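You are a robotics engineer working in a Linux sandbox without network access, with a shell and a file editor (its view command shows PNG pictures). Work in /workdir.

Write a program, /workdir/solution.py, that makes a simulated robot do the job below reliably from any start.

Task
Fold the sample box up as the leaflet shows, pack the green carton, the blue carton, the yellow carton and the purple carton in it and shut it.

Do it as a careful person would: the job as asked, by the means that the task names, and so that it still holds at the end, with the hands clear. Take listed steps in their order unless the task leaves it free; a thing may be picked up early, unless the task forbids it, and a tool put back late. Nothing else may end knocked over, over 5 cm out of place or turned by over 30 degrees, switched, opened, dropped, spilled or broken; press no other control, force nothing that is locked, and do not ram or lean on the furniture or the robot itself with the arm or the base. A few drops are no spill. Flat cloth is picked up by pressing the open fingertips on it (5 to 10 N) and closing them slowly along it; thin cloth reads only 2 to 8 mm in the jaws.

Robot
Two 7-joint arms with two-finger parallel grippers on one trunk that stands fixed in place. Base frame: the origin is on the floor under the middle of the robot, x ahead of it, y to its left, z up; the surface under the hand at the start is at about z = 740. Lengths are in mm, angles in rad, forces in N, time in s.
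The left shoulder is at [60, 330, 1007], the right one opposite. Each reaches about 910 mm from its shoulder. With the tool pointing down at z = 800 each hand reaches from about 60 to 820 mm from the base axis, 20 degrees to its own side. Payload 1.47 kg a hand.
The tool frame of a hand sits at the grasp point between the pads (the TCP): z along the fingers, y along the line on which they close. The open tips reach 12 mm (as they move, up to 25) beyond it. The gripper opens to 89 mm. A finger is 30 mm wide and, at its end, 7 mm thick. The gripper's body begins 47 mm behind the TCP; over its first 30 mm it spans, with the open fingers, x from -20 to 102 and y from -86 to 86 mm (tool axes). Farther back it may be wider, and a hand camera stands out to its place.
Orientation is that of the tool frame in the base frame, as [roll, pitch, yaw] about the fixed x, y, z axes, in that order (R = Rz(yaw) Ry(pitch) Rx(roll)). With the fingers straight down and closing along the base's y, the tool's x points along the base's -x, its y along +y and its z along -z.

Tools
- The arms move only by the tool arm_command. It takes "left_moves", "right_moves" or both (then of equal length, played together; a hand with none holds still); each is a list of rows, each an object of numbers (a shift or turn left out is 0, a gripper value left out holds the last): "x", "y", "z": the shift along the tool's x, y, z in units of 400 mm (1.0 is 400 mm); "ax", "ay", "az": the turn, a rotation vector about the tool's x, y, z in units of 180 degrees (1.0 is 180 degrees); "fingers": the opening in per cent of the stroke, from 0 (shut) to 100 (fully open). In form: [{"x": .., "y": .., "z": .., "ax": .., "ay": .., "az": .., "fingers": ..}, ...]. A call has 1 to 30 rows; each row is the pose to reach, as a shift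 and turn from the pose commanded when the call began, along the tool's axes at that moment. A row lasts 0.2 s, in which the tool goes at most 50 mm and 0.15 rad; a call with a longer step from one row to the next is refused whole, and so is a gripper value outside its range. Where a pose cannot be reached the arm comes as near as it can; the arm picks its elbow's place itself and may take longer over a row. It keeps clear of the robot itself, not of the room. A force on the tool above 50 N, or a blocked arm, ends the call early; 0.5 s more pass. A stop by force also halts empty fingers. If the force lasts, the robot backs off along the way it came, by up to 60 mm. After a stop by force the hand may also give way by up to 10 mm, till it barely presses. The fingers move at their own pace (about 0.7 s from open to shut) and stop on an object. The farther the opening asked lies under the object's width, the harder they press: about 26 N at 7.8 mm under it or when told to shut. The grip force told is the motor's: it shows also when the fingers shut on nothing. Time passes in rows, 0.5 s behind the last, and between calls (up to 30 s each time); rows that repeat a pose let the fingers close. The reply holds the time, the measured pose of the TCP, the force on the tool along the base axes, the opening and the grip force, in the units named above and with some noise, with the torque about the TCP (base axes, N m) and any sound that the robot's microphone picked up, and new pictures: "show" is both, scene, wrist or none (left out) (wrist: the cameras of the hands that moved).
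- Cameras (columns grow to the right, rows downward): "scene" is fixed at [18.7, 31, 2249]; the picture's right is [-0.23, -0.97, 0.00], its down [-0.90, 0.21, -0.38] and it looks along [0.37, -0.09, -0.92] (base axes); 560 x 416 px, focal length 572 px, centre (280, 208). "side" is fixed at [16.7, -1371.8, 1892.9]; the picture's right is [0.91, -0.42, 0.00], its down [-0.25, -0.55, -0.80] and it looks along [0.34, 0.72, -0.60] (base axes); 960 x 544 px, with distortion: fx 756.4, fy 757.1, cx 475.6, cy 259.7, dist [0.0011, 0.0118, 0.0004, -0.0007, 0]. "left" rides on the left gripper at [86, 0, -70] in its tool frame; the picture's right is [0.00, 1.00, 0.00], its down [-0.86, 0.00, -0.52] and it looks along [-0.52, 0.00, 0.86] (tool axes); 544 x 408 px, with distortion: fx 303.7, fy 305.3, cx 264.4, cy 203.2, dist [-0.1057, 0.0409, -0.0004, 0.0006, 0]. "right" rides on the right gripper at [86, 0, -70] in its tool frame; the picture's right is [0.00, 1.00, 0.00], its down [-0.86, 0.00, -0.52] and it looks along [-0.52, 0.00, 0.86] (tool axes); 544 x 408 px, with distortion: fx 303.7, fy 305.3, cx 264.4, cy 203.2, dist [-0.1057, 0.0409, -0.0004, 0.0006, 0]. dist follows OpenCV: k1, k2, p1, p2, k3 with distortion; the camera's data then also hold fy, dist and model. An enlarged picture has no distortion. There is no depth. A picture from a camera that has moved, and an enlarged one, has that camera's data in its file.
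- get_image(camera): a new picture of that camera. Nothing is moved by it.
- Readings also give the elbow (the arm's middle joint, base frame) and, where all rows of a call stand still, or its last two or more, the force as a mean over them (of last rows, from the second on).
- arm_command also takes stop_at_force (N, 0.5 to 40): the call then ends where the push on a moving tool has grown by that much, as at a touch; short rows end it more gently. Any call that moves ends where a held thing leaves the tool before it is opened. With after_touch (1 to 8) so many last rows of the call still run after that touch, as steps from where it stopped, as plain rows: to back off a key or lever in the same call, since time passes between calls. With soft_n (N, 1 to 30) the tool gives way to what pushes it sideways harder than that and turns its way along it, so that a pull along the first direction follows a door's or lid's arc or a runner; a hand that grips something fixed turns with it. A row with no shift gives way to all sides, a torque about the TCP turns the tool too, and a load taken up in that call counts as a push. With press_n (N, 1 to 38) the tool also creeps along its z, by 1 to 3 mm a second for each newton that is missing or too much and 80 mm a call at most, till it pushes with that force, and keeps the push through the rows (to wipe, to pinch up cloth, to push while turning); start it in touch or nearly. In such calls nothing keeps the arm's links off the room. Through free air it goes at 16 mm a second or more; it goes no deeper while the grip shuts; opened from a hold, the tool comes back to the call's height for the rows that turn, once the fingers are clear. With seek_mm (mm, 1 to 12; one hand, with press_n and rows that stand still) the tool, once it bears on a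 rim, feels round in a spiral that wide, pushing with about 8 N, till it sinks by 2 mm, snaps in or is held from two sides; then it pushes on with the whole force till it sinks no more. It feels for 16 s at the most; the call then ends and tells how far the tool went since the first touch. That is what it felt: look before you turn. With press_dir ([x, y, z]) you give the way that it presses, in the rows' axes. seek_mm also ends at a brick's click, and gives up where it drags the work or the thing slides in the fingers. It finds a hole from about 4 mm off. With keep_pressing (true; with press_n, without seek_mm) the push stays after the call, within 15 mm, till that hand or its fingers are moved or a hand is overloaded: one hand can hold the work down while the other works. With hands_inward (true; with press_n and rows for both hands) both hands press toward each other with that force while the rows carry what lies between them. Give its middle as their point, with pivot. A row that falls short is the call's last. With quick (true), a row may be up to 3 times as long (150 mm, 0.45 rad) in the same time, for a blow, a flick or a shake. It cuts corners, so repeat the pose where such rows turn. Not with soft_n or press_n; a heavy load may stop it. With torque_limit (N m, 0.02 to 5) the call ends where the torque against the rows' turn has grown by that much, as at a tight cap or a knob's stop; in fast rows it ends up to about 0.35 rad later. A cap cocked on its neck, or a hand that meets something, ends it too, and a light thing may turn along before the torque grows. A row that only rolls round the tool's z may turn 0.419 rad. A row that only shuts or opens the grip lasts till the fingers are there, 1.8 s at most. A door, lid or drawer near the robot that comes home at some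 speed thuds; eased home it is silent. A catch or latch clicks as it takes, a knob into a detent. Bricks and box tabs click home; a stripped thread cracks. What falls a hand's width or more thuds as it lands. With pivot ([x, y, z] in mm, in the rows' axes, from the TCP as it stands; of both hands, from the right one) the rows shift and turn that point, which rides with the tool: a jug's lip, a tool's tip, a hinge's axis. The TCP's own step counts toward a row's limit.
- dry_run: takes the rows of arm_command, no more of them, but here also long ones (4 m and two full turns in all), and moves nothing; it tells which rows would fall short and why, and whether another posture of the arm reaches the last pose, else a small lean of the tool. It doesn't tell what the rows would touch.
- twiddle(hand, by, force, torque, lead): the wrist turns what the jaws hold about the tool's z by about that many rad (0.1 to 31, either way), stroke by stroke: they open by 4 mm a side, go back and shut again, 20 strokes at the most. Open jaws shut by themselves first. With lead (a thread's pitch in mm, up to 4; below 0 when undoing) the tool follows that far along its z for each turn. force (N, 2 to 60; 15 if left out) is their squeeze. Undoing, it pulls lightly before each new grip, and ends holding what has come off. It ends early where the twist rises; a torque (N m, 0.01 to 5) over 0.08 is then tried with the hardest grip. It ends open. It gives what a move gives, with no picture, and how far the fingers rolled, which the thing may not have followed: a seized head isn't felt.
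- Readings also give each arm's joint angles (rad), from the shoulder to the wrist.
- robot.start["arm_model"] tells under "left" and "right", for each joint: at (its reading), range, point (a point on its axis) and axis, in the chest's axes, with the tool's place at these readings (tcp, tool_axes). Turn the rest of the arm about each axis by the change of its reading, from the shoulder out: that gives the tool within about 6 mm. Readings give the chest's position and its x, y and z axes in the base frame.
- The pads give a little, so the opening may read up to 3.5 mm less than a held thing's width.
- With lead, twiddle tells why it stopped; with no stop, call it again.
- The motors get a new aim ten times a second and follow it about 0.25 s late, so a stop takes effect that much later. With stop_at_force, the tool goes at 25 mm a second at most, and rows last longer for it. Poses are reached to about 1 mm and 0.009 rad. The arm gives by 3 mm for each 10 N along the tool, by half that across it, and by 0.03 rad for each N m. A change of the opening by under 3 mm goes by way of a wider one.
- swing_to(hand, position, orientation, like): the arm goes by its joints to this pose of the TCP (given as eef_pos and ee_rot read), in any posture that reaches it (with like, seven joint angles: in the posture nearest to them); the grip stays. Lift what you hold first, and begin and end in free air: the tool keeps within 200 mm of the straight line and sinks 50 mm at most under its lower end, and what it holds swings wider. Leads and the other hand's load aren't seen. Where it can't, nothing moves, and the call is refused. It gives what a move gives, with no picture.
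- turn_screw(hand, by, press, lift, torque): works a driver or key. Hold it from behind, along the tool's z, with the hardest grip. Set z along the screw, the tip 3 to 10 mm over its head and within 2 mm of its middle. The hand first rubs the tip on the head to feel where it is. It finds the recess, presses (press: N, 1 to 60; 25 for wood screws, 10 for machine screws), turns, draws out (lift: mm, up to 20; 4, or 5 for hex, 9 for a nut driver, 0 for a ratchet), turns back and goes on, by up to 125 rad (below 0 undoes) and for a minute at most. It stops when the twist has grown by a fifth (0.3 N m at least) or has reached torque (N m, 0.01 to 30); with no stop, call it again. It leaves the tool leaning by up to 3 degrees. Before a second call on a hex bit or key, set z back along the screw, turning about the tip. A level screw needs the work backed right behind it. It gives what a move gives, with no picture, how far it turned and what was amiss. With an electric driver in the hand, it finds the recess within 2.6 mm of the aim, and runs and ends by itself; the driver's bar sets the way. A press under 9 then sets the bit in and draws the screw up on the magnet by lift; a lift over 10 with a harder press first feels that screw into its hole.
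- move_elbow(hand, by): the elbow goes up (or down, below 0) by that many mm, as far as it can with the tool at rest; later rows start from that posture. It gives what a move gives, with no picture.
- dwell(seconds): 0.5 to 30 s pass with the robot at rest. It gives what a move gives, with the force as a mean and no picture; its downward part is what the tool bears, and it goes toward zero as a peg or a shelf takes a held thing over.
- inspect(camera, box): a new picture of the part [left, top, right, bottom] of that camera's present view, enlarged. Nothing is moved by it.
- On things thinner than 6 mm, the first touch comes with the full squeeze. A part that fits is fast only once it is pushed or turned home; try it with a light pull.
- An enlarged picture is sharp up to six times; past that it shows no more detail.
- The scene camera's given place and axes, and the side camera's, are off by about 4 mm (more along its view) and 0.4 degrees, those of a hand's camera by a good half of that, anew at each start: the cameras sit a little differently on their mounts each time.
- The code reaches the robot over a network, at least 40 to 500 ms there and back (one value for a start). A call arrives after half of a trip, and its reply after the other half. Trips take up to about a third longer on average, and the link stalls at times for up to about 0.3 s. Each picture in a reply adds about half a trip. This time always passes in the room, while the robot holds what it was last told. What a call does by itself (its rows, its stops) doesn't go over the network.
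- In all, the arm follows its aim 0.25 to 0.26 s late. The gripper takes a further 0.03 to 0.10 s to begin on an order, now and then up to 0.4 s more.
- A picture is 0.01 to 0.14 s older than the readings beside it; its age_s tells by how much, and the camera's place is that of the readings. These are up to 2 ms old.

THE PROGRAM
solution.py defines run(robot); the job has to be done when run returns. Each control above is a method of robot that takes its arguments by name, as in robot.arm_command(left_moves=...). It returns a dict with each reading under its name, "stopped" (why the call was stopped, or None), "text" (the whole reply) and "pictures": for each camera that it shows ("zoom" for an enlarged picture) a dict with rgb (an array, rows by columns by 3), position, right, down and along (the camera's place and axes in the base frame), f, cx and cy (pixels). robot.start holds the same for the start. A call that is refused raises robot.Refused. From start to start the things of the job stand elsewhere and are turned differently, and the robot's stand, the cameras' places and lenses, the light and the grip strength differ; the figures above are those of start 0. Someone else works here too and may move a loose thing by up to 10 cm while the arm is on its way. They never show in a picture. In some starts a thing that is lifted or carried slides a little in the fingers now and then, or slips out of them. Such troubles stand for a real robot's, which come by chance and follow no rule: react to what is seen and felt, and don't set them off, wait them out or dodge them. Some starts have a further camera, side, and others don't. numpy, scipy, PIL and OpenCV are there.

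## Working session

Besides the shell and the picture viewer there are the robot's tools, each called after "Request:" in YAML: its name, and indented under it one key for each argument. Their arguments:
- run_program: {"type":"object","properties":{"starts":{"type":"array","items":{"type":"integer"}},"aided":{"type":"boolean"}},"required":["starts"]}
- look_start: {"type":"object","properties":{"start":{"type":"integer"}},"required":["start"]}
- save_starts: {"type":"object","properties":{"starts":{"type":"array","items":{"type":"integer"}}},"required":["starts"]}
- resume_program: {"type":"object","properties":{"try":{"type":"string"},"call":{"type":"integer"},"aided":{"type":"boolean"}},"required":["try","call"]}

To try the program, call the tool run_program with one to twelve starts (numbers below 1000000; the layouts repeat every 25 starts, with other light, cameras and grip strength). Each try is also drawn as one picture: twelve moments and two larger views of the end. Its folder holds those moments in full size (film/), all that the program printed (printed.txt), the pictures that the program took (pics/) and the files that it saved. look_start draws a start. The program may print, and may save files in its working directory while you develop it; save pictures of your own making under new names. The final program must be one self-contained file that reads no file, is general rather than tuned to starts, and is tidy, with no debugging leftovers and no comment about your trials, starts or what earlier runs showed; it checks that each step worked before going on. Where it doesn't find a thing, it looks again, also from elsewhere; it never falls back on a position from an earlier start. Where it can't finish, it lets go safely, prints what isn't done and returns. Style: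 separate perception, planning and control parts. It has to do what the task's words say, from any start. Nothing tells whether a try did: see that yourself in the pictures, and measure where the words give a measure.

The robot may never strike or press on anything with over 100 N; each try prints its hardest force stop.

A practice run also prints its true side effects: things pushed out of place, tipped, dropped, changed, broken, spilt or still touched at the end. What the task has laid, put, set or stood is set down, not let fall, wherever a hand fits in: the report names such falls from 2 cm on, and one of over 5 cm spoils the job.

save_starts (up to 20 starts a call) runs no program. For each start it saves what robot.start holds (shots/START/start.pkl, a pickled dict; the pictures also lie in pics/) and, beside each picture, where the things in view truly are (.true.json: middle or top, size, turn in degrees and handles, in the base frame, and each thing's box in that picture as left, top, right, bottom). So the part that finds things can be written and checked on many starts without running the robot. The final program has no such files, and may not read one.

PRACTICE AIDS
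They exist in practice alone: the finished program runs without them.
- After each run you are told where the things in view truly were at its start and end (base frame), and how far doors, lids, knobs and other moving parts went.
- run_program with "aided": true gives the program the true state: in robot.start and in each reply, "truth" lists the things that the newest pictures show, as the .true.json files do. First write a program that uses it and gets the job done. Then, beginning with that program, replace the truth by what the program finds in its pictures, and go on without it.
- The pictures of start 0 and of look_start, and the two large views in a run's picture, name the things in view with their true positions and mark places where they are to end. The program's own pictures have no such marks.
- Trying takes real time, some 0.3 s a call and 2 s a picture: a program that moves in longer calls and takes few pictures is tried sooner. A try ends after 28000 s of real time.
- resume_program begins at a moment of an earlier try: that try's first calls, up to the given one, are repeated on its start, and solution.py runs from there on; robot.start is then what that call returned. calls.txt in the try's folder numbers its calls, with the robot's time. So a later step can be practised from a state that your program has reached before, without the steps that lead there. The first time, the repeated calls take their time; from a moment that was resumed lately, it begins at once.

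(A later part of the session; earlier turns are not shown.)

View /tmp/end085.png

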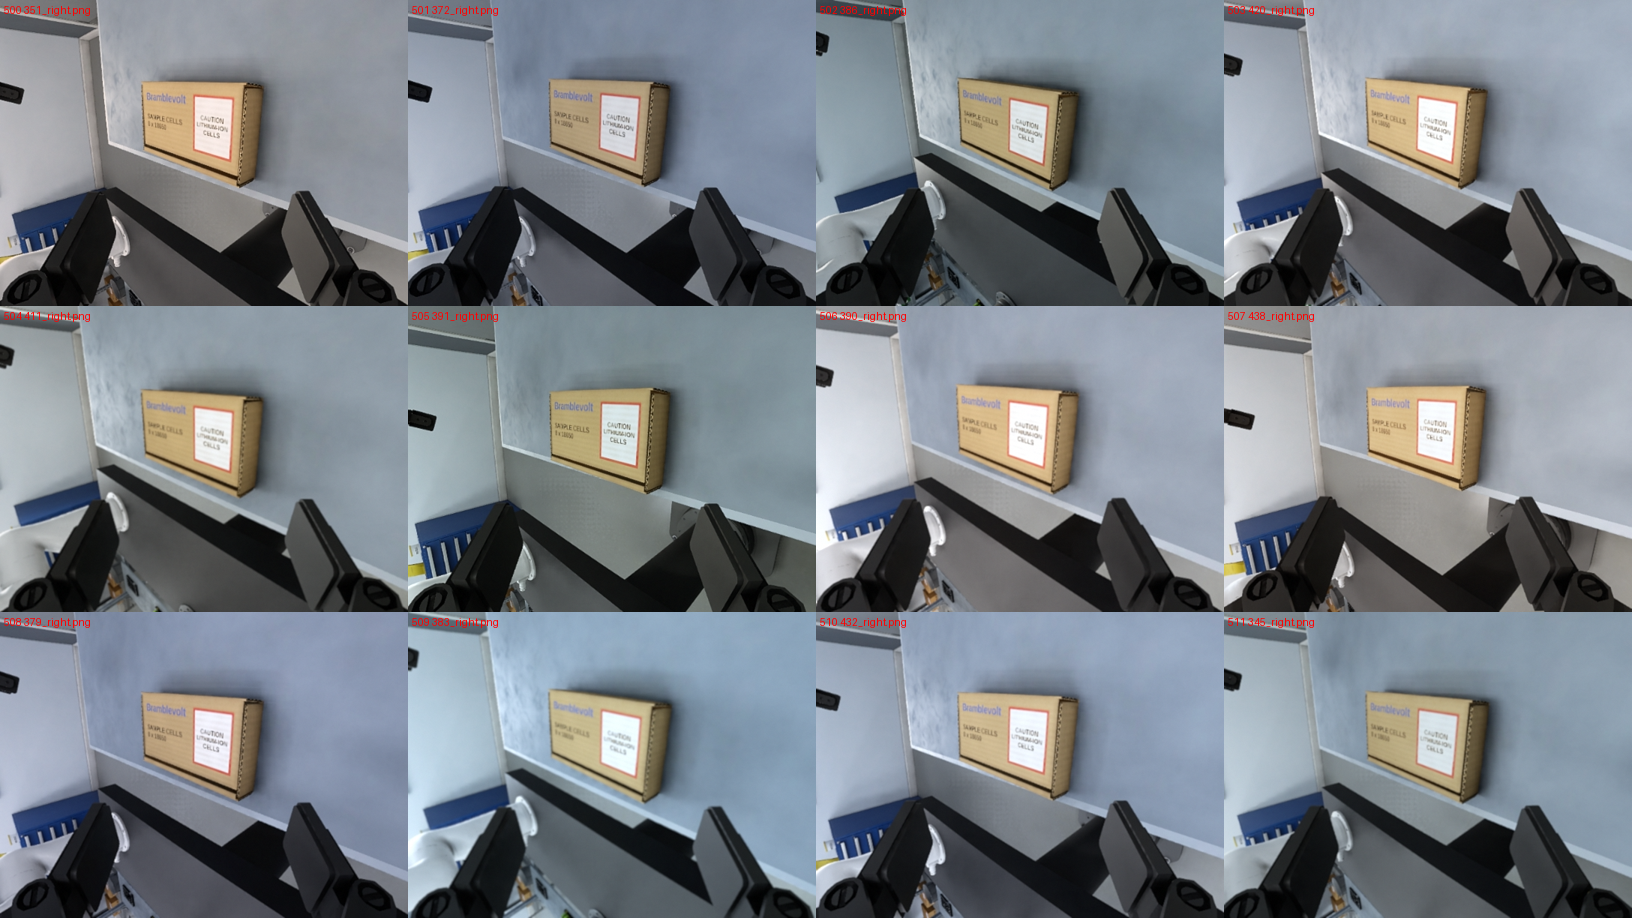

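Request:
run_program:
  starts: [512,513,514,515,516,517,518,519,520,521,522,523]

```text
start 512: the program ran to its end; ended at 701 s after 311 calls; force stops 0; side effects: none; picture: runs/086_start512/film.png
truly, at the start (base frame, mm): sample box middle [598.0, 15.0, 742.0], turned -63.0 degrees; green carton middle [563.0, 297.0, 750.0], turned 41.0 degrees; sample box inside top [600.0, 16.0, 743.0], turned -63.0 degrees; blue carton middle [785.0, 309.0, 750.0], turned -59.0 degrees; yellow carton middle [578.0, -175.0, 752.0], turned 51.0 degrees; purple carton middle [621.0, -316.0, 750.0], turned 88.0 degrees; sample box left side middle [541.0, 126.0, 741.0], turned to 0.0 degrees (shut 90.0, open 0.0); sample box left front ear middle [473.0, 90.0, 741.0], turned to 0.0 degrees (shut 90.0, open 0.0); sample box left back ear middle [609.0, 160.0, 741.0], turned to 0.0 degrees (shut 90.0, open 0.0); sample box left lid wing middle [680.0, 186.0, 741.0], turned to 0.0 degrees (shut 90.0, open 0.0); sample box inner wall middle [493.0, -39.0, 742.0], turned to -0.0 degrees (shut 90.0, open 0.0); sample box front wall middle [530.0, -20.0, 742.0], turned to -0.0 degrees (shut 90.0, open 0.0); sample box back wall middle [666.0, 50.0, 742.0], turned to -0.0 degrees (shut 90.0, open 0.0); sample box right front ear middle [586.0, -130.0, 741.0], turned to -0.0 degrees (shut 90.0, open 0.0); sample box wall top middle [511.0, -30.0, 742.0], turned to -0.0 degrees (shut 90.0, open 0.0); sample box lid middle [730.0, 83.0, 742.0], turned to -0.0 degrees (shut 90.0, open 0.0)
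truly, at the end (base frame, mm): sample box middle [481.0, -19.0, 741.0], turned -92.0 degrees; green carton middle [512.0, 27.0, 753.0], turned -2.0 degrees; sample box inside top [483.0, -19.0, 743.0], turned -92.0 degrees; blue carton middle [464.0, 30.0, 753.0], turned -2.0 degrees; yellow carton middle [507.0, -68.0, 753.0], turned -1.0 degrees; purple carton middle [458.0, -64.0, 753.0], turned -1.0 degrees; green plug middle [527.0, -482.0, 746.0], turned 177.0 degrees; white plug middle [453.0, -494.0, 746.0], turned 177.0 degrees; black plug middle [564.0, -482.0, 746.0], turned 177.0 degrees; red plug middle [490.0, -506.0, 746.0], turned 177.0 degrees; sample box right side middle [478.0, -125.0, 759.0], turned to 90.6 degrees (shut 90.0, open 0.0); sample box right lid wing middle [483.0, -118.0, 764.0], turned to 101.3 degrees (shut 90.0, open 0.0); blue plug middle [601.0, -494.0, 746.0], turned 177.0 degrees; sample box right back ear middle [534.0, -107.0, 759.0], turned to 91.0 degrees (shut 90.0, open 0.0); sample box right front ear middle [423.0, -102.0, 759.0], turned to 89.4 degrees (shut 90.0, open 0.0); yellow plug middle [638.0, -506.0, 746.0], turned 177.0 degrees
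truly, parts that move: sample box left side turns from 90 (shut) to 0 (open) degrees: 0 at the start, 0 to 159.6 on the way, 91.4 at the end; sample box left front ear turns from 90 (shut) to 0 (open) degrees: 0 at the start, -76.3 to 169.7 on the way, 89.4 at the end; sample box left back ear turns from 90 (shut) to 0 (open) degrees: 0 at the start, -76.3 to 170.7 on the way, 93.3 at the end; sample box left lid wing turns from 90 (shut) to 0 (open) degrees: 0 at the start, 0 to 172 on the way, 101.7 at the end; sample box inner wall turns from 90 (shut) to 0 (open) degrees: -0 at the start, -0 to 111 on the way, 95.3 at the end; sample box front wall turns from 90 (shut) to 0 (open) degrees: -0 at the start, -0 to 91.9 on the way, 89.1 at the end; sample box back wall turns from 90 (shut) to 0 (open) degrees: -0 at the start, -0 to 90.8 on the way, 86.4 at the end; sample box right front ear turns from 90 (shut) to 0 (open) degrees: -0 at the start, -72.9 to 171.3 on the way, 89.4 at the end
The box is folded, packed and shut.

start 513: the program ran to its end; ended at 731 s after 338 calls; force stops 0; side effects: none; picture: runs/086_start513/film.png
truly, at the start (base frame, mm): sample box middle [554.0, 138.0, 742.0], turned 168.0 degrees; green carton middle [495.0, 354.0, 750.0], turned 74.0 degrees; sample box inside top [554.0, 136.0, 743.0], turned 168.0 degrees; blue carton middle [394.0, 305.0, 750.0], turned -140.0 degrees; yellow carton middle [467.0, -247.0, 750.0], turned 56.0 degrees; purple carton middle [345.0, -44.0, 750.0], turned 29.0 degrees; sample box lid flap middle [509.0, -73.0, 742.0], turned to -0.0 degrees (shut 90.0, open 0.0); sample box lid middle [523.0, -7.0, 742.0], turned to 0.0 degrees (shut 90.0, open 0.0);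 sample box right lid wing middle [410.0, 15.0, 742.0], turned to 0.0 degrees (shut 90.0, open 0.0); sample box back wall middle [538.0, 63.0, 742.0], turned to -0.0 degrees (shut 90.0, open 0.0); sample box right back ear middle [417.0, 90.0, 742.0], turned to 0.0 degrees (shut 90.0, open 0.0); sample box left lid wing middle [634.0, -34.0, 742.0], turned to 0.0 degrees (shut 90.0, open 0.0); sample box right front ear middle [449.0, 239.0, 742.0], turned to -0.0 degrees (shut 90.0, open 0.0); sample box right side middle [433.0, 164.0, 742.0], turned to -0.0 degrees (shut 90.0, open 0.0); sample box left back ear middle [659.0, 37.0, 742.0], turned to 0.0 degrees (shut 90.0, open 0.0); sample box front wall middle [570.0, 213.0, 742.0], turned to -0.0 degrees (shut 90.0, open 0.0)
truly, at the end (base frame, mm): sample box middle [403.0, -14.0, 741.0], turned -94.0 degrees; green carton middle [431.0, 35.0, 753.0], turned -4.0 degrees; sample box inside top [405.0, -14.0, 743.0], turned -94.0 degrees; blue carton middle [388.0, 37.0, 753.0], turned 176.0 degrees; yellow carton middle [427.0, -64.0, 753.0], turned -4.0 degrees; purple carton middle [380.0, -60.0, 753.0], turned -4.0 degrees; black plug middle [464.0, -482.0, 746.0], turned 177.0 degrees; blue plug middle [501.0, -494.0, 746.0], turned 177.0 degrees; green plug middle [427.0, -482.0, 746.0], turned 177.0 degrees; yellow plug middle [538.0, -506.0, 746.0], turned 177.0 degrees; red plug middle [390.0, -506.0, 746.0], turned 177.0 degrees; white plug middle [353.0, -494.0, 746.0], turned 177.0 degrees; sample box right back ear middle [453.0, -104.0, 759.0], turned to 91.4 degrees (shut 90.0, open 0.0); sample box right side middle [396.0, -120.0, 759.0], turned to 90.1 degrees (shut 90.0, open 0.0); sample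 box right lid wing middle [402.0, -114.0, 763.0], turned to 99.9 degrees (shut 90.0, open 0.0); sample box left side middle [410.0, 92.0, 759.0], turned to 90.4 degrees (shut 90.0, open 0.0)
truly, parts that move: sample box lid flap turns from 90 (shut) to 0 (open) degrees: -0 at the start, -13.3 to 115.8 on the way, 84.3 at the end; sample box lid turns from 90 (shut) to 0 (open) degrees: 0 at the start, -0.2 to 94.7 on the way, 94.7 at the end; sample box right lid wing turns from 90 (shut) to 0 (open) degrees: 0 at the start, 0 to 169.4 on the way, 99.9 at the end; sample box back wall turns from 90 (shut) to 0 (open) degrees: -0 at the start, -0 to 90.8 on the way, 86.5 at the end; sample box right back ear turns from 90 (shut) to 0 (open) degrees: 0 at the start, -77.7 to 169.2 on the way, 91.4 at the end; sample box left lid wing turns from 90 (shut) to 0 (open) degrees: 0 at the start, 0 to 172 on the way, 101.6 at the end; sample box right front ear turns from 90 (shut) to 0 (open) degrees: -0 at the start, -77.8 to 171.1 on the way, 89.4 at the end; sample box right side turns from 90 (shut) to 0 (open) degrees: -0 at the start, -0 to 160.1 on the way, 90.1 at the end
The box is folded, packed and shut.

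start 514: the program ran to its end; ended at 827 s after 342 calls; force stops 0; side effects: none; picture: runs/086_start514/film.png
truly, at the start (base frame, mm): sample box middle [503.0, 1.0, 742.0], turned 17.0 degrees; green carton middle [297.0, 118.0, 750.0], turned -18.0 degrees; sample box inside top [502.0, 3.0, 743.0], turned 17.0 degrees; blue carton middle [359.0, 295.0, 750.0], turned -152.0 degrees; yellow carton middle [551.0, -182.0, 750.0], turned -78.0 degrees; purple carton middle [383.0, -237.0, 750.0], turned -25.0 degrees; sample box lid middle [459.0, 143.0, 742.0], turned to 0.0 degrees (shut 90.0, open 0.0); sample box lid flap middle [439.0, 207.0, 742.0], turned to -0.0 degrees (shut 90.0, open 0.0); sample box back wall middle [480.0, 75.0, 742.0], turned to -0.0 degrees (shut 90.0, open 0.0); sample box left front ear middle [407.0, -109.0, 742.0], turned to -0.0 degrees (shut 90.0, open 0.0); sample box left lid wing middle [349.0, 111.0, 742.0], turned to 0.0 degrees (shut 90.0, open 0.0); sample box inner wall middle [538.0, -111.0, 742.0], turned to 0.0 degrees (shut 90.0, open 0.0); sample box wall top middle [532.0, -92.0, 742.0], turned to 0.0 degrees (shut 90.0, open 0.0); sample box left back ear middle [362.0, 37.0, 742.0], turned to 0.0 degrees (shut 90.0, open 0.0); sample box right lid wing middle [568.0, 179.0, 742.0], turned to 0.0 degrees (shut 90.0, open 0.0); sample box front wall middle [526.0, -72.0, 742.0], turned to -0.0 degrees (shut 90.0, open 0.0)
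truly, at the end (base frame, mm): sample box middle [351.0, -21.0, 741.0], turned -94.0 degrees; green carton middle [381.0, 24.0, 753.0], turned 176.0 degrees; sample box inside top [353.0, -21.0, 743.0], turned -94.0 degrees; blue carton middle [334.0, 27.0, 753.0], turned 176.0 degrees; yellow carton middle [375.0, -68.0, 753.0], turned 176.0 degrees; purple carton middle [327.0, -65.0, 753.0], turned 177.0 degrees; blue plug middle [451.0, -444.0, 746.0], turned 177.0 degrees; yellow plug middle [488.0, -456.0, 746.0], turned 177.0 degrees; black plug middle [414.0, -432.0, 746.0], turned 177.0 degrees; green plug middle [377.0, -432.0, 746.0], turned 177.0 degrees; red plug middle [340.0, -456.0, 746.0], turned 177.0 degrees; white plug middle [303.0, -444.0, 746.0], turned 177.0 degrees; sample box right back ear middle [400.0, -110.0, 759.0], turned to 92.3 degrees (shut 90.0, open 0.0); sample box right lid wing middle [350.0, -120.0, 763.0], turned to 101.8 degrees (shut 90.0, open 0.0); sample box right side middle [344.0, -127.0, 759.0], turned to 90.2 degrees (shut 90.0, open 0.0); sample box left side middle [358.0, 86.0, 759.0], turned to 90.3 degrees (shut 90.0, open 0.0)
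truly, parts that move: sample box lid turns from 90 (shut) to 0 (open) degrees: 0 at the start, -0.7 to 94.4 on the way, 94.4 at the end; sample box lid flap turns from 90 (shut) to 0 (open) degrees: -0 at the start, -10.3 to 117.9 on the way, 84.6 at the end; sample box back wall turns from 90 (shut) to 0 (open) degrees: -0 at the start, -0 to 90.8 on the way, 86.5 at the end; sample box left front ear turns from 90 (shut) to 0 (open) degrees: -0 at the start, -77.4 to 170 on the way, 89.4 at the end; sample box left lid wing turns from 90 (shut) to 0 (open) degrees: 0 at the start, 0 to 171.6 on the way, 101.5 at the end; sample box inner wall turns from 90 (shut) to 0 (open) degrees: 0 at the start, -0.3 to 111 on the way, 87 at the end; sample box wall top turns from 90 (shut) to 0 (open) degrees: 0 at the start, -0.1 to 98.5 on the way, 91.9 at the end; sample box left back ear turns from 90 (shut) to 0 (open) degrees: 0 at the start, -77.4 to 171.7 on the way, 91.2 at the end
The box is folded, packed and shut.

start 515: the program ran to its end; ended at 779 s after 357 calls; force stops 0; side effects: none; picture: runs/086_start515/film.png
truly, at the start (base frame, mm): sample box middle [600.0, -101.0, 742.0], turned -136.0 degrees; green carton middle [594.0, 247.0, 750.0], turned 14.0 degrees; sample box inside top [601.0, -102.0, 743.0], turned -136.0 degrees; blue carton middle [502.0, 130.0, 750.0], turned -5.0 degrees; yellow carton middle [457.0, -274.0, 750.0], turned -105.0 degrees; purple carton middle [789.0, -338.0, 750.0], turned 101.0 degrees; sample box right side middle [511.0, -188.0, 742.0], turned to -0.0 degrees (shut 90.0, open 0.0); sample box right back ear middle [564.0, -242.0, 742.0], turned to 0.0 degrees (shut 90.0,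 open 0.0); sample box right front ear middle [458.0, -132.0, 742.0], turned to -0.0 degrees (shut 90.0, open 0.0); sample box right lid wing middle [623.0, -289.0, 742.0], turned to 0.0 degrees (shut 90.0, open 0.0); sample box back wall middle [654.0, -156.0, 742.0], turned to -0.0 degrees (shut 90.0, open 0.0); sample box front wall middle [547.0, -46.0, 742.0], turned to -0.0 degrees (shut 90.0, open 0.0); sample box wall top middle [532.0, -31.0, 742.0], turned to 0.0 degrees (shut 90.0, open 0.0); sample box inner wall middle [518.0, -17.0, 742.0], turned to 0.0 degrees (shut 90.0, open 0.0); sample box lid middle [703.0, -207.0, 742.0], turned to 0.0 degrees (shut 90.0, open 0.0); sample box lid flap middle [750.0, -256.0, 742.0], turned to -0.0 degrees (shut 90.0, open 0.0)
truly, at the end (base frame, mm): sample box middle [486.0, -19.0, 741.0], turned -91.0 degrees; green carton middle [511.0, 27.0, 753.0], turned -1.0 degrees; sample box inside top [488.0, -19.0, 743.0], turned -91.0 degrees; blue carton middle [466.0, 31.0, 753.0], turned -1.0 degrees; yellow carton middle [515.0, -63.0, 753.0], turned 179.0 degrees; purple carton middle [472.0, -68.0, 753.0], turned -1.0 degrees; sample box right side middle [484.0, -125.0, 759.0], turned to 90.2 degrees (shut 90.0, open 0.0); sample box right lid wing middle [489.0, -119.0, 763.0], turned to 101.2 degrees (shut 90.0, open 0.0); sample box right back ear middle [540.0, -106.0, 759.0], turned to 91.1 degrees (shut 90.0, open 0.0); sample box right front ear middle [428.0, -103.0, 759.0], turned to 89.4 degrees (shut 90.0, open 0.0); sample box left side middle [488.0, 88.0, 759.0], turned to 90.1 degrees (shut 90.0, open 0.0); sample box left lid wing middle [493.0, 81.0, 763.0], turned to 97.7 degrees (shut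 90.0, open 0.0); sample box left back ear middle [544.0, 66.0, 759.0], turned to 89.2 degrees (shut 90.0, open 0.0); sample box left front ear middle [432.0, 67.0, 759.0], turned to 89.4 degrees (shut 90.0, open 0.0); white plug middle [453.0, -594.0, 746.0], turned 177.0 degrees; red plug middle [490.0, -606.0, 746.0], turned 177.0 degrees
truly, parts that move: sample box right side turns from 90 (shut) to 0 (open) degrees: -0 at the start, -0.1 to 159.3 on the way, 90.2 at the end; sample box right back ear turns from 90 (shut) to 0 (open) degrees: 0 at the start, -75.1 to 172 on the way, 91.1 at the end; sample box right front ear turns from 90 (shut) to 0 (open) degrees: -0 at the start, -75.1 to 172 on the way, 89.4 at the end; sample box right lid wing turns from 90 (shut) to 0 (open) degrees: 0 at the start, 0 to 171.5 on the way, 101.2 at the end; sample box back wall turns from 90 (shut) to 0 (open) degrees: -0 at the start, -0 to 90.8 on the way, 86.4 at the end; sample box front wall turns from 90 (shut) to 0 (open) degrees: -0 at the start, -0 to 92 on the way, 89.1 at the end; sample box wall top turns from 90 (shut) to 0 (open) degrees: 0 at the start, -0.6 to 98.5 on the way, 89.9 at the end; sample box inner wall turns from 90 (shut) to 0 (open) degrees: 0 at the start, -0.4 to 112.9 on the way, 89 at the end
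The box is folded, packed and shut.

start 516: the program ran to its end; ended at 896 s after 394 calls; force stops 0; side effects: none; picture: runs/086_start516/film.png
truly, at the start (base frame, mm): sample box middle [479.0, -120.0, 741.0], turned -55.0 degrees; green carton middle [387.0, 188.0, 750.0], turned 95.0 degrees; sample box inside top [480.0, -119.0, 743.0], turned -55.0 degrees; blue carton middle [503.0, 171.0, 750.0], turned -22.0 degrees; yellow carton middle [570.0, -396.0, 750.0], turned 98.0 degrees; purple carton middle [563.0, -309.0, 750.0], turned -22.0 degrees; sample box left back ear middle [471.0, 25.0, 741.0], turned to 0.0 degrees (shut 90.0, open 0.0); sample box left side middle [408.0, -18.0, 741.0], turned to 0.0 degrees (shut 90.0, open 0.0); sample box inner wall middle [382.0, -187.0, 741.0], turned to 0.0 degrees (shut 90.0, open 0.0); sample box wall top middle [399.0, -175.0, 741.0], turned to -0.0 degrees (shut 90.0, open 0.0); sample box right front ear middle [487.0, -265.0, 741.0], turned to 0.0 degrees (shut 90.0, open 0.0); sample box front wall middle [416.0, -163.0, 741.0], turned to -0.0 degrees (shut 90.0, open 0.0); sample box left front ear middle [345.0, -62.0, 741.0], turned to 0.0 degrees (shut 90.0, open 0.0); sample box left lid wing middle [537.0, 60.0, 741.0], turned to 0.0 degrees (shut 90.0, open 0.0); sample box right side middle [550.0, -221.0, 741.0], turned to 0.0 degrees (shut 90.0, open 0.0); sample box back wall middle [542.0, -76.0, 741.0], turned to -0.0 degrees (shut 90.0, open 0.0)
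truly, at the end (base frame, mm): sample box middle [405.0, -25.0, 741.0], turned -90.0 degrees; green carton middle [435.0, 23.0, 753.0], turned 0.0 degrees; sample box inside top [407.0, -25.0, 743.0], turned -90.0 degrees; blue carton middle [383.0, 23.0, 753.0], turned -180.0 degrees; yellow carton middle [433.0, -72.0, 753.0], turned 0.0 degrees; purple carton middle [385.0, -72.0, 753.0], turned 0.0 degrees; sample box right side middle [405.0, -131.0, 759.0], turned to 92.0 degrees (shut 90.0, open 0.0); sample box right lid wing middle [410.0, -125.0, 763.0], turned to 98.2 degrees (shut 90.0, open 0.0); sample box right back ear middle [460.0, -111.0, 758.0], turned to 91.0 degrees (shut 90.0, open 0.0); sample box left side middle [405.0, 81.0, 759.0], turned to 90.4 degrees (shut 90.0, open 0.0); sample box right front ear middle [349.0, -109.0, 758.0], turned to 89.4 degrees (shut 90.0, open 0.0); sample box left lid wing middle [410.0, 75.0, 763.0], turned to 98.8 degrees (shut 90.0, open 0.0); black plug middle [464.0, -582.0, 746.0], turned 177.0 degrees; sample box left back ear middle [461.0, 61.0, 759.0], turned to 89.2 degrees (shut 90.0, open 0.0); green plug middle [427.0, -582.0, 746.0], turned 177.0 degrees; blue plug middle [501.0, -594.0, 746.0], turned 177.0 degrees
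truly, parts that move: sample box left back ear turns from 90 (shut) to 0 (open) degrees: 0 at the start, -74.4 to 170.3 on the way, 89.2 at the end; sample box left side turns from 90 (shut) to 0 (open) degrees: 0 at the start, 0 to 159.1 on the way, 90.4 at the end; sample box inner wall turns from 90 (shut) to 0 (open) degrees: 0 at the start, -48.3 to 110.4 on the way, 87.7 at the end; sample box wall top turns from 90 (shut) to 0 (open) degrees: -0 at the start, -0 to 98.6 on the way, 91.2 at the end; sample box right front ear turns from 90 (shut) to 0 (open) degrees: 0 at the start, -75.2 to 170.5 on the way, 89.4 at the end; sample box front wall turns from 90 (shut) to 0 (open) degrees: -0 at the start, -0 to 91.9 on the way, 89.1 at the end; sample box left front ear turns from 90 (shut) to 0 (open) degrees: 0 at the start, -74.5 to 169.5 on the way, 89.4 at the end; sample box left lid wing turns from 90 (shut) to 0 (open) degrees: 0 at the start, 0 to 168.3 on the way, 98.8 at the end
The box is folded, packed and shut.

start 517: the program ran to its end; ended at 850 s after 376 calls; force stops 1, the hardest at 50 N; side effects: none; picture: runs/086_start517/film.png
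truly, at the start (base frame, mm): sample box middle [469.0, -56.0, 742.0], turned -154.0 degrees; green carton middle [437.0, 207.0, 750.0], turned 157.0 degrees; sample box inside top [469.0, -58.0, 743.0], turned -154.0 degrees; blue carton middle [610.0, 133.0, 750.0], turned -146.0 degrees; yellow carton middle [620.0, -317.0, 750.0], turned -130.0 degrees; purple carton middle [656.0, 7.0, 750.0], turned 36.0 degrees; sample box right back ear middle [391.0, -179.0, 742.0], turned to 0.0 degrees (shut 90.0, open 0.0); sample box back wall middle [503.0, -125.0, 742.0], turned to -0.0 degrees (shut 90.0, open 0.0); sample box right lid wing middle [432.0, -242.0, 742.0], turned to 0.0 degrees (shut 90.0, open 0.0); sample box inner wall middle [416.0, 49.0, 742.0], turned to 0.0 degrees (shut 90.0, open 0.0); sample box right side middle [357.0, -111.0, 742.0], turned to -0.0 degrees (shut 90.0, open 0.0); sample box lid middle [534.0, -189.0, 742.0], turned to 0.0 degrees (shut 90.0, open 0.0); sample box wall top middle [425.0, 31.0, 742.0], turned to 0.0 degrees (shut 90.0, open 0.0); sample box front wall middle [435.0, 12.0, 742.0], turned to -0.0 degrees (shut 90.0, open 0.0); sample box left front ear middle [546.0, 67.0, 742.0], turned to -0.0 degrees (shut 90.0, open 0.0); sample box lid flap middle [564.0, -250.0, 742.0], turned to -0.0 degrees (shut 90.0, open 0.0)
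truly, at the end (base frame, mm): sample box middle [401.0, -13.0, 741.0], turned -94.0 degrees; green carton middle [431.0, 32.0, 753.0], turned -4.0 degrees; sample box inside top [403.0, -13.0, 743.0], turned -94.0 degrees; blue carton middle [386.0, 35.0, 753.0], turned 176.0 degrees; yellow carton middle [426.0, -61.0, 753.0], turned 176.0 degrees; purple carton middle [380.0, -60.0, 753.0], turned -4.0 degrees; sample box right back ear middle [450.0, -103.0, 759.0], turned to 92.3 degrees (shut 90.0, open 0.0); sample box right side middle [394.0, -119.0, 759.0], turned to 90.5 degrees (shut 90.0, open 0.0); sample box right lid wing middle [399.0, -112.0, 763.0], turned to 101.7 degrees (shut 90.0, open 0.0); sample box left side middle [409.0, 93.0, 759.0], turned to 90.3 degrees (shut 90.0, open 0.0); sample box left lid wing middle [413.0, 87.0, 763.0], turned to 99.3 degrees (shut 90.0, open 0.0); sample box left back ear middle [463.0, 69.0, 759.0], turned to 89.2 degrees (shut 90.0, open 0.0); black plug middle [464.0, -582.0, 746.0], turned 177.0 degrees; green plug middle [427.0, -582.0, 746.0], turned 177.0 degrees; blue plug middle [501.0, -594.0, 746.0], turned 177.0 degrees; sample box right front ear middle [339.0, -94.0, 759.0], turned to 89.4 degrees (shut 90.0, open 0.0)
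truly, parts that move: sample box right back ear turns from 90 (shut) to 0 (open) degrees: 0 at the start, -75.5 to 168.9 on the way, 92.3 at the end; sample box back wall turns from 90 (shut) to 0 (open) degrees: -0 at the start, -0 to 90.8 on the way, 86.5 at the end; sample box right lid wing turns from 90 (shut) to 0 (open) degrees: 0 at the start, 0 to 172 on the way, 101.7 at the end; sample box inner wall turns from 90 (shut) to 0 (open) degrees: 0 at the start, -0.1 to 110.8 on the way, 90.4 at the end; sample box right side turns from 90 (shut) to 0 (open) degrees: -0 at the start, -0 to 159.4 on the way, 90.5 at the end; sample box lid turns from 90 (shut) to 0 (open) degrees: 0 at the start, -0.2 to 94.3 on the way, 94.3 at the end; sample box wall top turns from 90 (shut) to 0 (open) degrees: 0 at the start, 0 to 98.5 on the way, 88.4 at the end; sample box front wall turns from 90 (shut) to 0 (open) degrees: -0 at the start, -0 to 91.9 on the way, 89.1 at the end
The box is folded, packed and shut.

start 518: the program ran to its end; ended at 778 s after 372 calls; force stops 0; side effects: none; picture: runs/086_start518/film.png
truly, at the start (base frame, mm): sample box middle [596.0, -17.0, 742.0], turned 156.0 degrees; green carton middle [435.0, 176.0, 750.0], turned -142.0 degrees; sample box inside top [596.0, -19.0, 743.0], turned 156.0 degrees; blue carton middle [686.0, 222.0, 750.0], turned -162.0 degrees; yellow carton middle [435.0, -269.0, 750.0], turned 127.0 degrees; purple carton middle [534.0, -332.0, 750.0], turned 180.0 degrees; sample box right front ear middle [515.0, 104.0, 742.0], turned to -0.0 degrees (shut 90.0, open 0.0); sample box right side middle [483.0, 34.0, 742.0], turned to -0.0 degrees (shut 90.0, open 0.0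); sample box lid flap middle [508.0, -214.0, 742.0], turned to -0.0 degrees (shut 90.0, open 0.0); sample box right lid wing middle [430.0, -108.0, 742.0], turned to 0.0 degrees (shut 90.0, open 0.0); sample box right back ear middle [452.0, -36.0, 742.0], turned to 0.0 degrees (shut 90.0, open 0.0); sample box lid middle [535.0, -153.0, 742.0], turned to 0.0 degrees (shut 90.0, open 0.0); sample box front wall middle [628.0, 53.0, 742.0], turned to -0.0 degrees (shut 90.0, open 0.0); sample box wall top middle [636.0, 72.0, 742.0], turned to 0.0 degrees (shut 90.0, open 0.0); sample box inner wall middle [645.0, 90.0, 742.0], turned to 0.0 degrees (shut 90.0, open 0.0); sample box back wall middle [565.0, -87.0, 742.0], turned to -0.0 degrees (shut 90.0, open 0.0)
truly, at the end (base frame, mm): sample box middle [439.0, -17.0, 741.0], turned -94.0 degrees; green carton middle [469.0, 27.0, 753.0], turned 176.0 degrees; sample box inside top [441.0, -17.0, 743.0], turned -94.0 degrees; blue carton middle [423.0, 30.0, 753.0], turned 176.0 degrees; yellow carton middle [461.0, -67.0, 753.0], turned -4.0 degrees; purple carton middle [414.0, -64.0, 753.0], turned 176.0 degrees; sample box right side middle [432.0, -123.0, 759.0], turned to 90.3 degrees (shut 90.0, open 0.0); sample box right lid wing middle [438.0, -117.0, 763.0], turned to 100.2 degrees (shut 90.0, open 0.0); sample box right back ear middle [489.0, -107.0, 759.0], turned to 90.9 degrees (shut 90.0, open 0.0); sample box left side middle [446.0, 89.0, 759.0], turned to 90.2 degrees (shut 90.0, open 0.0); sample box left lid wing middle [451.0, 82.0, 763.0], turned to 100.2 degrees (shut 90.0, open 0.0); sample box right front ear middle [378.0, -98.0, 759.0], turned to 89.4 degrees (shut 90.0, open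 0.0); green plug middle [477.0, -582.0, 746.0], turned 177.0 degrees; sample box left back ear middle [501.0, 66.0, 759.0], turned to 89.2 degrees (shut 90.0, open 0.0); black plug middle [514.0, -582.0, 746.0], turned 177.0 degrees; sample box left front ear middle [389.0, 72.0, 759.0], turned to 89.4 degrees (shut 90.0, open 0.0)
truly, parts that move: sample box right front ear turns from 90 (shut) to 0 (open) degrees: -0 at the start, -76.2 to 172 on the way, 89.4 at the end; sample box right side turns from 90 (shut) to 0 (open) degrees: -0 at the start, -0 to 159.6 on the way, 90.3 at the end; sample box lid flap turns from 90 (shut) to 0 (open) degrees: -0 at the start, -9.9 to 118.4 on the way, 84.5 at the end; sample box right lid wing turns from 90 (shut) to 0 (open) degrees: 0 at the start, 0 to 169.9 on the way, 100.2 at the end; sample box right back ear turns from 90 (shut) to 0 (open) degrees: 0 at the start, -76.2 to 171.5 on the way, 90.9 at the end; sample box lid turns from 90 (shut) to 0 (open) degrees: 0 at the start, -0.2 to 94.5 on the way, 94.5 at the end; sample box front wall turns from 90 (shut) to 0 (open) degrees: -0 at the start, -0 to 90.9 on the way, 89.1 at the end; sample box wall top turns from 90 (shut) to 0 (open) degrees: 0 at the start, -0.1 to 98.6 on the way, 88.5 at the end
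The box is folded, packed and shut.

start 519: the program ran to its end; ended at 808 s after 322 calls; force stops 0; side effects: none; picture: runs/086_start519/film.png
truly, at the start (base frame, mm): sample box middle [646.0, 81.0, 742.0], turned 170.0 degrees; green carton middle [508.0, 365.0, 750.0], turned 177.0 degrees; sample box inside top [645.0, 79.0, 743.0], turned 170.0 degrees; blue carton middle [625.0, 368.0, 750.0], turned 72.0 degrees; yellow carton middle [552.0, -177.0, 750.0], turned 107.0 degrees; purple carton middle [657.0, -252.0, 750.0], turned -46.0 degrees; sample box lid flap middle [609.0, -131.0, 742.0], turned to -0.0 degrees (shut 90.0, open 0.0); sample box right lid wing middle [507.0, -48.0, 742.0], turned to 0.0 degrees (shut 90.0, open 0.0); sample box lid middle [620.0, -65.0, 742.0], turned to 0.0 degrees (shut 90.0, open 0.0); sample box right back ear middle [511.0, 27.0, 742.0], turned to 0.0 degrees (shut 90.0, open 0.0); sample box back wall middle [633.0, 5.0, 742.0], turned to -0.0 degrees (shut 90.0, open 0.0); sample box left lid wing middle [733.0, -87.0, 742.0], turned to 0.0 degrees (shut 90.0, open 0.0); green plug middle [527.0, -432.0, 746.0], turned 177.0 degrees; sample box right front ear middle [537.0, 178.0, 742.0], turned to -0.0 degrees (shut 90.0, open 0.0); black plug middle [564.0, -432.0, 746.0], turned 177.0 degrees; sample box right side middle [523.0, 102.0, 742.0], turned to -0.0 degrees (shut 90.0, open 0.0)
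truly, at the end (base frame, mm): sample box middle [480.0, -20.0, 741.0], turned -93.0 degrees; green carton middle [510.0, 23.0, 753.0], turned 177.0 degrees; sample box inside top [481.0, -20.0, 743.0], turned -93.0 degrees; blue carton middle [463.0, 27.0, 753.0], turned -2.0 degrees; yellow carton middle [504.0, -71.0, 753.0], turned -3.0 degrees; purple carton middle [456.0, -67.0, 753.0], turned 177.0 degrees; green plug middle [527.0, -432.0, 746.0], turned 177.0 degrees; white plug middle [453.0, -444.0, 746.0], turned 177.0 degrees; black plug middle [564.0, -432.0, 746.0], turned 177.0 degrees; red plug middle [490.0, -456.0, 746.0], turned 177.0 degrees; blue plug middle [601.0, -444.0, 746.0], turned 177.0 degrees; sample box right side middle [475.0, -126.0, 759.0], turned to 91.1 degrees (shut 90.0, open 0.0); sample box right lid wing middle [480.0, -120.0, 762.0], turned to 98.4 degrees (shut 90.0, open 0.0); yellow plug middle [638.0, -456.0, 746.0], turned 177.0 degrees; sample box right back ear middle [530.0, -109.0, 758.0], turned to 93.2 degrees (shut 90.0, open 0.0); sample box right front ear middle [420.0, -102.0, 758.0], turned to 89.4 degrees (shut 90.0, open 0.0)
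truly, parts that move: sample box lid flap turns from 90 (shut) to 0 (open) degrees: -0 at the start, -11 to 119.5 on the way, 84 at the end; sample box right lid wing turns from 90 (shut) to 0 (open) degrees: 0 at the start, 0 to 166.4 on the way, 98.4 at the end; sample box lid turns from 90 (shut) to 0 (open) degrees: 0 at the start, -0.1 to 95.1 on the way, 95 at the end; sample box right back ear turns from 90 (shut) to 0 (open) degrees: 0 at the start, -75.9 to 172 on the way, 93.2 at the end; sample box back wall turns from 90 (shut) to 0 (open) degrees: -0 at the start, -0 to 90.9 on the way, 86.5 at the end; sample box left lid wing turns from 90 (shut) to 0 (open) degrees: 0 at the start, 0 to 169.9 on the way, 100.5 at the end; sample box right front ear turns from 90 (shut) to 0 (open) degrees: -0 at the start, -75.9 to 172 on the way, 89.4 at the end; sample box right side turns from 90 (shut) to 0 (open) degrees: -0 at the start, -0.1 to 159.5 on the way, 91.1 at the end
The box is folded, packed and shut.

start 520: the program ran to its end; ended at 837 s after 333 calls; force stops 0; side effects: none; picture: runs/086_start520/film.png
truly, at the start (base frame, mm): sample box middle [504.0, -45.0, 742.0], turned 56.0 degrees; green carton middle [655.0, 122.0, 750.0], turned 86.0 degrees; sample box inside top [503.0, -44.0, 743.0], turned 56.0 degrees; blue carton middle [480.0, 220.0, 750.0], turned -27.0 degrees; yellow carton middle [498.0, -388.0, 750.0], turned 92.0 degrees; purple carton middle [668.0, -326.0, 750.0], turned 54.0 degrees; sample box right back ear middle [510.0, 100.0, 742.0], turned to 0.0 degrees (shut 90.0, open 0.0); sample box right lid wing middle [443.0, 134.0, 742.0], turned to 0.0 degrees (shut 90.0, open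 0.0); sample box left side middle [435.0, -148.0, 742.0], turned to -0.0 degrees (shut 90.0, open 0.0); sample box left front ear middle [499.0, -191.0, 742.0], turned to -0.0 degrees (shut 90.0, open 0.0); sample box right side middle [574.0, 58.0, 742.0], turned to -0.0 degrees (shut 90.0, open 0.0); sample box left back ear middle [372.0, -106.0, 742.0], turned to 0.0 degrees (shut 90.0, open 0.0); sample box back wall middle [441.0, -2.0, 742.0], turned to -0.0 degrees (shut 90.0, open 0.0); sample box lid middle [381.0, 37.0, 742.0], turned to 0.0 degrees (shut 90.0, open 0.0); sample box lid flap middle [326.0, 75.0, 742.0], turned to -0.0 degrees (shut 90.0, open 0.0); sample box right front ear middle [637.0, 15.0, 742.0], turned to -0.0 degrees (shut 90.0, open 0.0)
truly, at the end (base frame, mm): sample box middle [398.0, -17.0, 741.0], turned -92.0 degrees; green carton middle [426.0, 30.0, 753.0], turned -2.0 degrees; sample box inside top [400.0, -17.0, 743.0], turned -92.0 degrees; blue carton middle [381.0, 32.0, 753.0], turned 178.0 degrees; yellow carton middle [425.0, -66.0, 753.0], turned -2.0 degrees; purple carton middle [377.0, -62.0, 753.0], turned -2.0 degrees; sample box right side middle [394.0, -123.0, 759.0], turned to 90.1 degrees (shut 90.0, open 0.0); sample box right back ear middle [450.0, -105.0, 759.0], turned to 92.0 degrees (shut 90.0, open 0.0); sample box right lid wing middle [399.0, -116.0, 763.0], turned to 100.7 degrees (shut 90.0, open 0.0); sample box left side middle [403.0, 90.0, 759.0], turned to 90.3 degrees (shut 90.0, open 0.0); sample box left lid wing middle [408.0, 83.0, 763.0], turned to 100.0 degrees (shut 90.0, open 0.0); sample box left back ear middle [458.0, 67.0, 759.0], turned to 89.2 degrees (shut 90.0,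 open 0.0); black plug middle [464.0, -582.0, 746.0], turned 177.0 degrees; green plug middle [427.0, -582.0, 746.0], turned 177.0 degrees; sample box right front ear middle [339.0, -99.0, 759.0], turned to 89.4 degrees (shut 90.0, open 0.0); blue plug middle [501.0, -594.0, 746.0], turned 177.0 degrees
truly, parts that move: sample box right back ear turns from 90 (shut) to 0 (open) degrees: 0 at the start, -76.4 to 170.8 on the way, 92 at the end; sample box right lid wing turns from 90 (shut) to 0 (open) degrees: 0 at the start, 0 to 170.2 on the way, 100.7 at the end; sample box left side turns from 90 (shut) to 0 (open) degrees: -0 at the start, -0.1 to 159.3 on the way, 90.3 at the end; sample box left front ear turns from 90 (shut) to 0 (open) degrees: -0 at the start, -75.2 to 170.8 on the way, 89.4 at the end; sample box right side turns from 90 (shut) to 0 (open) degrees: -0 at the start, -0 to 159.7 on the way, 90.1 at the end; sample box left back ear turns from 90 (shut) to 0 (open) degrees: 0 at the start, -75.2 to 171.4 on the way, 89.2 at the end; sample box back wall turns from 90 (shut) to 0 (open) degrees: -0 at the start, -0 to 90.8 on the way, 86.5 at the end; sample box lid turns from 90 (shut) to 0 (open) degrees: 0 at the start, -0.2 to 94.5 on the way, 94.5 at the end
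The box is folded, packed and shut.

start 521: the program ran to its end; ended at 708 s after 323 calls; force stops 0; side effects: none; picture: runs/086_start521/film.png
truly, at the start (base frame, mm): sample box middle [392.0, 76.0, 742.0], turned 161.0 degrees; green carton middle [610.0, 322.0, 750.0], turned -50.0 degrees; sample box inside top [392.0, 75.0, 743.0], turned 161.0 degrees; blue carton middle [366.0, 302.0, 750.0], turned -175.0 degrees; yellow carton middle [521.0, -268.0, 750.0], turned -91.0 degrees; purple carton middle [319.0, -286.0, 750.0], turned -29.0 degrees; sample box left lid wing middle [453.0, -103.0, 742.0], turned to 0.0 degrees (shut 90.0, open 0.0); sample box left back ear middle [486.0, -35.0, 742.0], turned to 0.0 degrees (shut 90.0, open 0.0); sample box lid middle [345.0, -64.0, 742.0], turned to 0.0 degrees (shut 90.0, open 0.0); sample box inner wall middle [430.0, 188.0, 742.0], turned to 0.0 degrees (shut 90.0, open 0.0); sample box lid flap middle [324.0, -128.0, 742.0], turned to -0.0 degrees (shut 90.0, open 0.0); sample box wall top middle [424.0, 169.0, 742.0], turned to 0.0 degrees (shut 90.0, open 0.0); sample box front wall middle [417.0, 149.0, 742.0], turned to -0.0 degrees (shut 90.0, open 0.0); sample box back wall middle [368.0, 3.0, 742.0], turned to -0.0 degrees (shut 90.0, open 0.0); sample box left side middle [510.0, 37.0, 742.0], turned to -0.0 degrees (shut 90.0, open 0.0); sample box right front ear middle [300.0, 189.0, 742.0], turned to -0.0 degrees (shut 90.0, open 0.0)
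truly, at the end (base frame, mm): sample box middle [309.0, -20.0, 741.0], turned -92.0 degrees; green carton middle [337.0, 25.0, 753.0], turned 178.0 degrees; sample box inside top [311.0, -21.0, 743.0], turned -92.0 degrees; blue carton middle [291.0, 26.0, 753.0], turned 178.0 degrees; yellow carton middle [335.0, -68.0, 753.0], turned 178.0 degrees; purple carton middle [287.0, -68.0, 753.0], turned 178.0 degrees; yellow plug middle [438.0, -506.0, 746.0], turned 177.0 degrees; blue plug middle [401.0, -494.0, 746.0], turned 177.0 degrees; black plug middle [364.0, -482.0, 746.0], turned 177.0 degrees; green plug middle [327.0, -482.0, 746.0], turned 177.0 degrees; sample box right back ear middle [361.0, -109.0, 759.0], turned to 90.9 degrees (shut 90.0, open 0.0); sample box right lid wing middle [311.0, -120.0, 763.0], turned to 100.9 degrees (shut 90.0, open 0.0); sample box right side middle [305.0, -127.0, 759.0], turned to 90.6 degrees (shut 90.0, open 0.0); red plug middle [290.0, -506.0, 746.0], turned 177.0 degrees; sample box left back ear middle [368.0, 64.0, 759.0], turned to 89.2 degrees (shut 90.0, open 0.0); white plug middle [253.0, -494.0, 746.0], turned 177.0 degrees
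truly, parts that move: sample box left lid wing turns from 90 (shut) to 0 (open) degrees: 0 at the start, 0 to 172 on the way, 100.8 at the end; sample box left back ear turns from 90 (shut) to 0 (open) degrees: 0 at the start, -77.9 to 171.3 on the way, 89.2 at the end; sample box lid turns from 90 (shut) to 0 (open) degrees: 0 at the start, -0.2 to 94.4 on the way, 94.4 at the end; sample box inner wall turns from 90 (shut) to 0 (open) degrees: 0 at the start, -0.1 to 110.8 on the way, 89.5 at the end; sample box lid flap turns from 90 (shut) to 0 (open) degrees: -0 at the start, -10.8 to 110.5 on the way, 84.6 at the end; sample box wall top turns from 90 (shut) to 0 (open) degrees: 0 at the start, 0 to 98.6 on the way, 89.3 at the end; sample box front wall turns from 90 (shut) to 0 (open) degrees: -0 at the start, -0 to 91.9 on the way, 89.1 at the end; sample box back wall turns from 90 (shut) to 0 (open) degrees: -0 at the start, -0 to 90.8 on the way, 86.5 at the end
The box is folded, packed and shut.

start 522: the program ran to its end; ended at 916 s after 372 calls; force stops 0; side effects: none; picture: runs/086_start522/film.png
truly, at the start (base frame, mm): sample box middle [421.0, 93.0, 742.0], turned -75.0 degrees; green carton middle [387.0, 315.0, 750.0], turned 5.0 degrees; sample box inside top [423.0, 94.0, 743.0], turned -75.0 degrees; blue carton middle [470.0, 280.0, 750.0], turned 55.0 degrees; yellow carton middle [484.0, -247.0, 750.0], turned 114.0 degrees; purple carton middle [696.0, -115.0, 750.0], turned -73.0 degrees; sample box right side middle [455.0, -26.0, 742.0], turned to -0.0 degrees (shut 90.0, open 0.0); sample box right front ear middle [380.0, -46.0, 742.0], turned to -0.0 degrees (shut 90.0, open 0.0); sample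 box right back ear middle [528.0, -6.0, 742.0], turned to 0.0 degrees (shut 90.0, open 0.0); sample box right lid wing middle [597.0, 23.0, 742.0], turned to 0.0 degrees (shut 90.0, open 0.0); sample box front wall middle [347.0, 73.0, 742.0], turned to -0.0 degrees (shut 90.0, open 0.0); sample box wall top middle [327.0, 67.0, 742.0], turned to 0.0 degrees (shut 90.0, open 0.0); sample box left side middle [388.0, 213.0, 742.0], turned to -0.0 degrees (shut 90.0, open 0.0); sample box inner wall middle [308.0, 62.0, 742.0], turned to 0.0 degrees (shut 90.0, open 0.0); sample box left back ear middle [462.0, 233.0, 742.0], turned to 0.0 degrees (shut 90.0, open 0.0); sample box back wall middle [495.0, 114.0, 742.0], turned to -0.0 degrees (shut 90.0, open 0.0)
truly, at the end (base frame, mm): sample box middle [404.0, -20.0, 741.0], turned -93.0 degrees; green carton middle [437.0, 25.0, 753.0], turned -4.0 degrees; sample box inside top [406.0, -20.0, 743.0], turned -93.0 degrees; blue carton middle [389.0, 25.0, 753.0], turned -3.0 degrees; yellow carton middle [428.0, -72.0, 753.0], turned -3.0 degrees; purple carton middle [381.0, -65.0, 753.0], turned 176.0 degrees; black plug middle [464.0, -482.0, 746.0], turned 177.0 degrees; blue plug middle [501.0, -494.0, 746.0], turned 177.0 degrees; green plug middle [427.0, -482.0, 746.0], turned 177.0 degrees; yellow plug middle [538.0, -506.0, 746.0], turned 177.0 degrees; red plug middle [390.0, -506.0, 746.0], turned 177.0 degrees; sample box right side middle [398.0, -126.0, 759.0], turned to 90.5 degrees (shut 90.0, open 0.0); sample box right back ear middle [454.0, -109.0, 759.0], turned to 92.9 degrees (shut 90.0, open 0.0); sample box right lid wing middle [403.0, -120.0, 763.0], turned to 101.4 degrees (shut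 90.0, open 0.0); white plug middle [353.0, -494.0, 746.0], turned 177.0 degrees; sample box left side middle [410.0, 86.0, 759.0], turned to 90.4 degrees (shut 90.0, open 0.0)
truly, parts that move: sample box right side turns from 90 (shut) to 0 (open) degrees: -0 at the start, -0.1 to 159.5 on the way, 90.5 at the end; sample box right front ear turns from 90 (shut) to 0 (open) degrees: -0 at the start, -76 to 172 on the way, 89.4 at the end; sample box right back ear turns from 90 (shut) to 0 (open) degrees: 0 at the start, -76 to 172 on the way, 92.9 at the end; sample box right lid wing turns from 90 (shut) to 0 (open) degrees: 0 at the start, 0 to 171.2 on the way, 101.4 at the end; sample box front wall turns from 90 (shut) to 0 (open) degrees: -0 at the start, -0 to 92 on the way, 89.1 at the end; sample box wall top turns from 90 (shut) to 0 (open) degrees: 0 at the start, 0 to 98.6 on the way, 87.7 at the end; sample box left side turns from 90 (shut) to 0 (open) degrees: -0 at the start, -0.1 to 160.1 on the way, 90.4 at the end; sample box inner wall turns from 90 (shut) to 0 (open) degrees: 0 at the start, -0.1 to 113.1 on the way, 91.1 at the end
The box is folded, packed and shut.

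start 523: the program ran to its end; ended at 731 s after 346 calls; force stops 0; side effects: none; picture: runs/086_start523/film.png
truly, at the start (base frame, mm): sample box middle [597.0, 49.0, 742.0], turned 76.0 degrees; green carton middle [606.0, 242.0, 750.0], turned -95.0 degrees; sample box inside top [596.0, 50.0, 743.0], turned 76.0 degrees; blue carton middle [465.0, 304.0, 750.0], turned -130.0 degrees; yellow carton middle [448.0, -344.0, 750.0], turned -95.0 degrees; purple carton middle [608.0, -181.0, 750.0], turned 75.0 degrees; sample box left back ear middle [494.0, -52.0, 742.0], turned to 0.0 degrees (shut 90.0, open 0.0); sample box left lid wing middle [424.0, -25.0, 742.0], turned to 0.0 degrees (shut 90.0, open 0.0); sample box left side middle [567.0, -71.0, 742.0], turned to -0.0 degrees (shut 90.0, open 0.0); sample box right lid wing middle [479.0, 197.0, 742.0], turned to 0.0 degrees (shut 90.0, open 0.0); sample box right back ear middle [554.0, 188.0, 742.0], turned to 0.0 degrees (shut 90.0, open 0.0); sample box left front ear middle [642.0, -90.0, 742.0], turned to -0.0 degrees (shut 90.0, open 0.0); sample box lid flap middle [388.0, 102.0, 742.0], turned to -0.0 degrees (shut 90.0, open 0.0); sample box lid middle [454.0, 85.0, 742.0], turned to 0.0 degrees (shut 90.0, open 0.0); sample box back wall middle [523.0, 68.0, 742.0], turned to -0.0 degrees (shut 90.0, open 0.0); sample box right side middle [628.0, 170.0, 742.0], turned to -0.0 degrees (shut 90.0, open 0.0)
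truly, at the end (base frame, mm): sample box middle [398.0, -19.0, 741.0], turned -92.0 degrees; green carton middle [426.0, 29.0, 753.0], turned 178.0 degrees; sample box inside top [400.0, -19.0, 743.0], turned -92.0 degrees; blue carton middle [380.0, 29.0, 753.0], turned 178.0 degrees; yellow carton middle [424.0, -67.0, 753.0], turned 178.0 degrees; purple carton middle [377.0, -67.0, 753.0], turned -2.0 degrees; black plug middle [464.0, -532.0, 746.0], turned 177.0 degrees; sample box right side middle [395.0, -126.0, 759.0], turned to 90.1 degrees (shut 90.0, open 0.0); green plug middle [427.0, -532.0, 746.0], turned 177.0 degrees; sample box right lid wing middle [400.0, -119.0, 763.0], turned to 100.1 degrees (shut 90.0, open 0.0); sample box right back ear middle [450.0, -107.0, 759.0], turned to 91.9 degrees (shut 90.0, open 0.0); blue plug middle [501.0, -544.0, 746.0], turned 177.0 degrees; yellow plug middle [538.0, -556.0, 746.0], turned 177.0 degrees; sample box left side middle [402.0, 87.0, 759.0], turned to 90.0 degrees (shut 90.0, open 0.0); red plug middle [390.0, -556.0, 746.0], turned 177.0 degrees; sample box left lid wing middle [407.0, 80.0, 763.0], turned to 100.1 degrees (shut 90.0, open 0.0)
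truly, parts that move: sample box left back ear turns from 90 (shut) to 0 (open) degrees: 0 at the start, -75.9 to 170.5 on the way, 89.2 at the end; sample box left lid wing turns from 90 (shut) to 0 (open) degrees: 0 at the start, 0 to 170.4 on the way, 100.1 at the end; sample box left side turns from 90 (shut) to 0 (open) degrees: -0 at the start, -0 to 159.5 on the way, 90 at the end; sample box right lid wing turns from 90 (shut) to 0 (open) degrees: 0 at the start, 0 to 169.8 on the way, 100.1 at the end; sample box right back ear turns from 90 (shut) to 0 (open) degrees: 0 at the start, -76.7 to 170.2 on the way, 91.9 at the end; sample box left front ear turns from 90 (shut) to 0 (open) degrees: -0 at the start, -75.9 to 170.9 on the way, 89.4 at the end; sample box lid flap turns from 90 (shut) to 0 (open) degrees: -0 at the start, -10.3 to 110.7 on the way, 84.5 at the end; sample box lid turns from 90 (shut) to 0 (open) degrees: 0 at the start, -0.2 to 94.4 on the way, 94.4 at the end
The box is folded, packed and shut.
```

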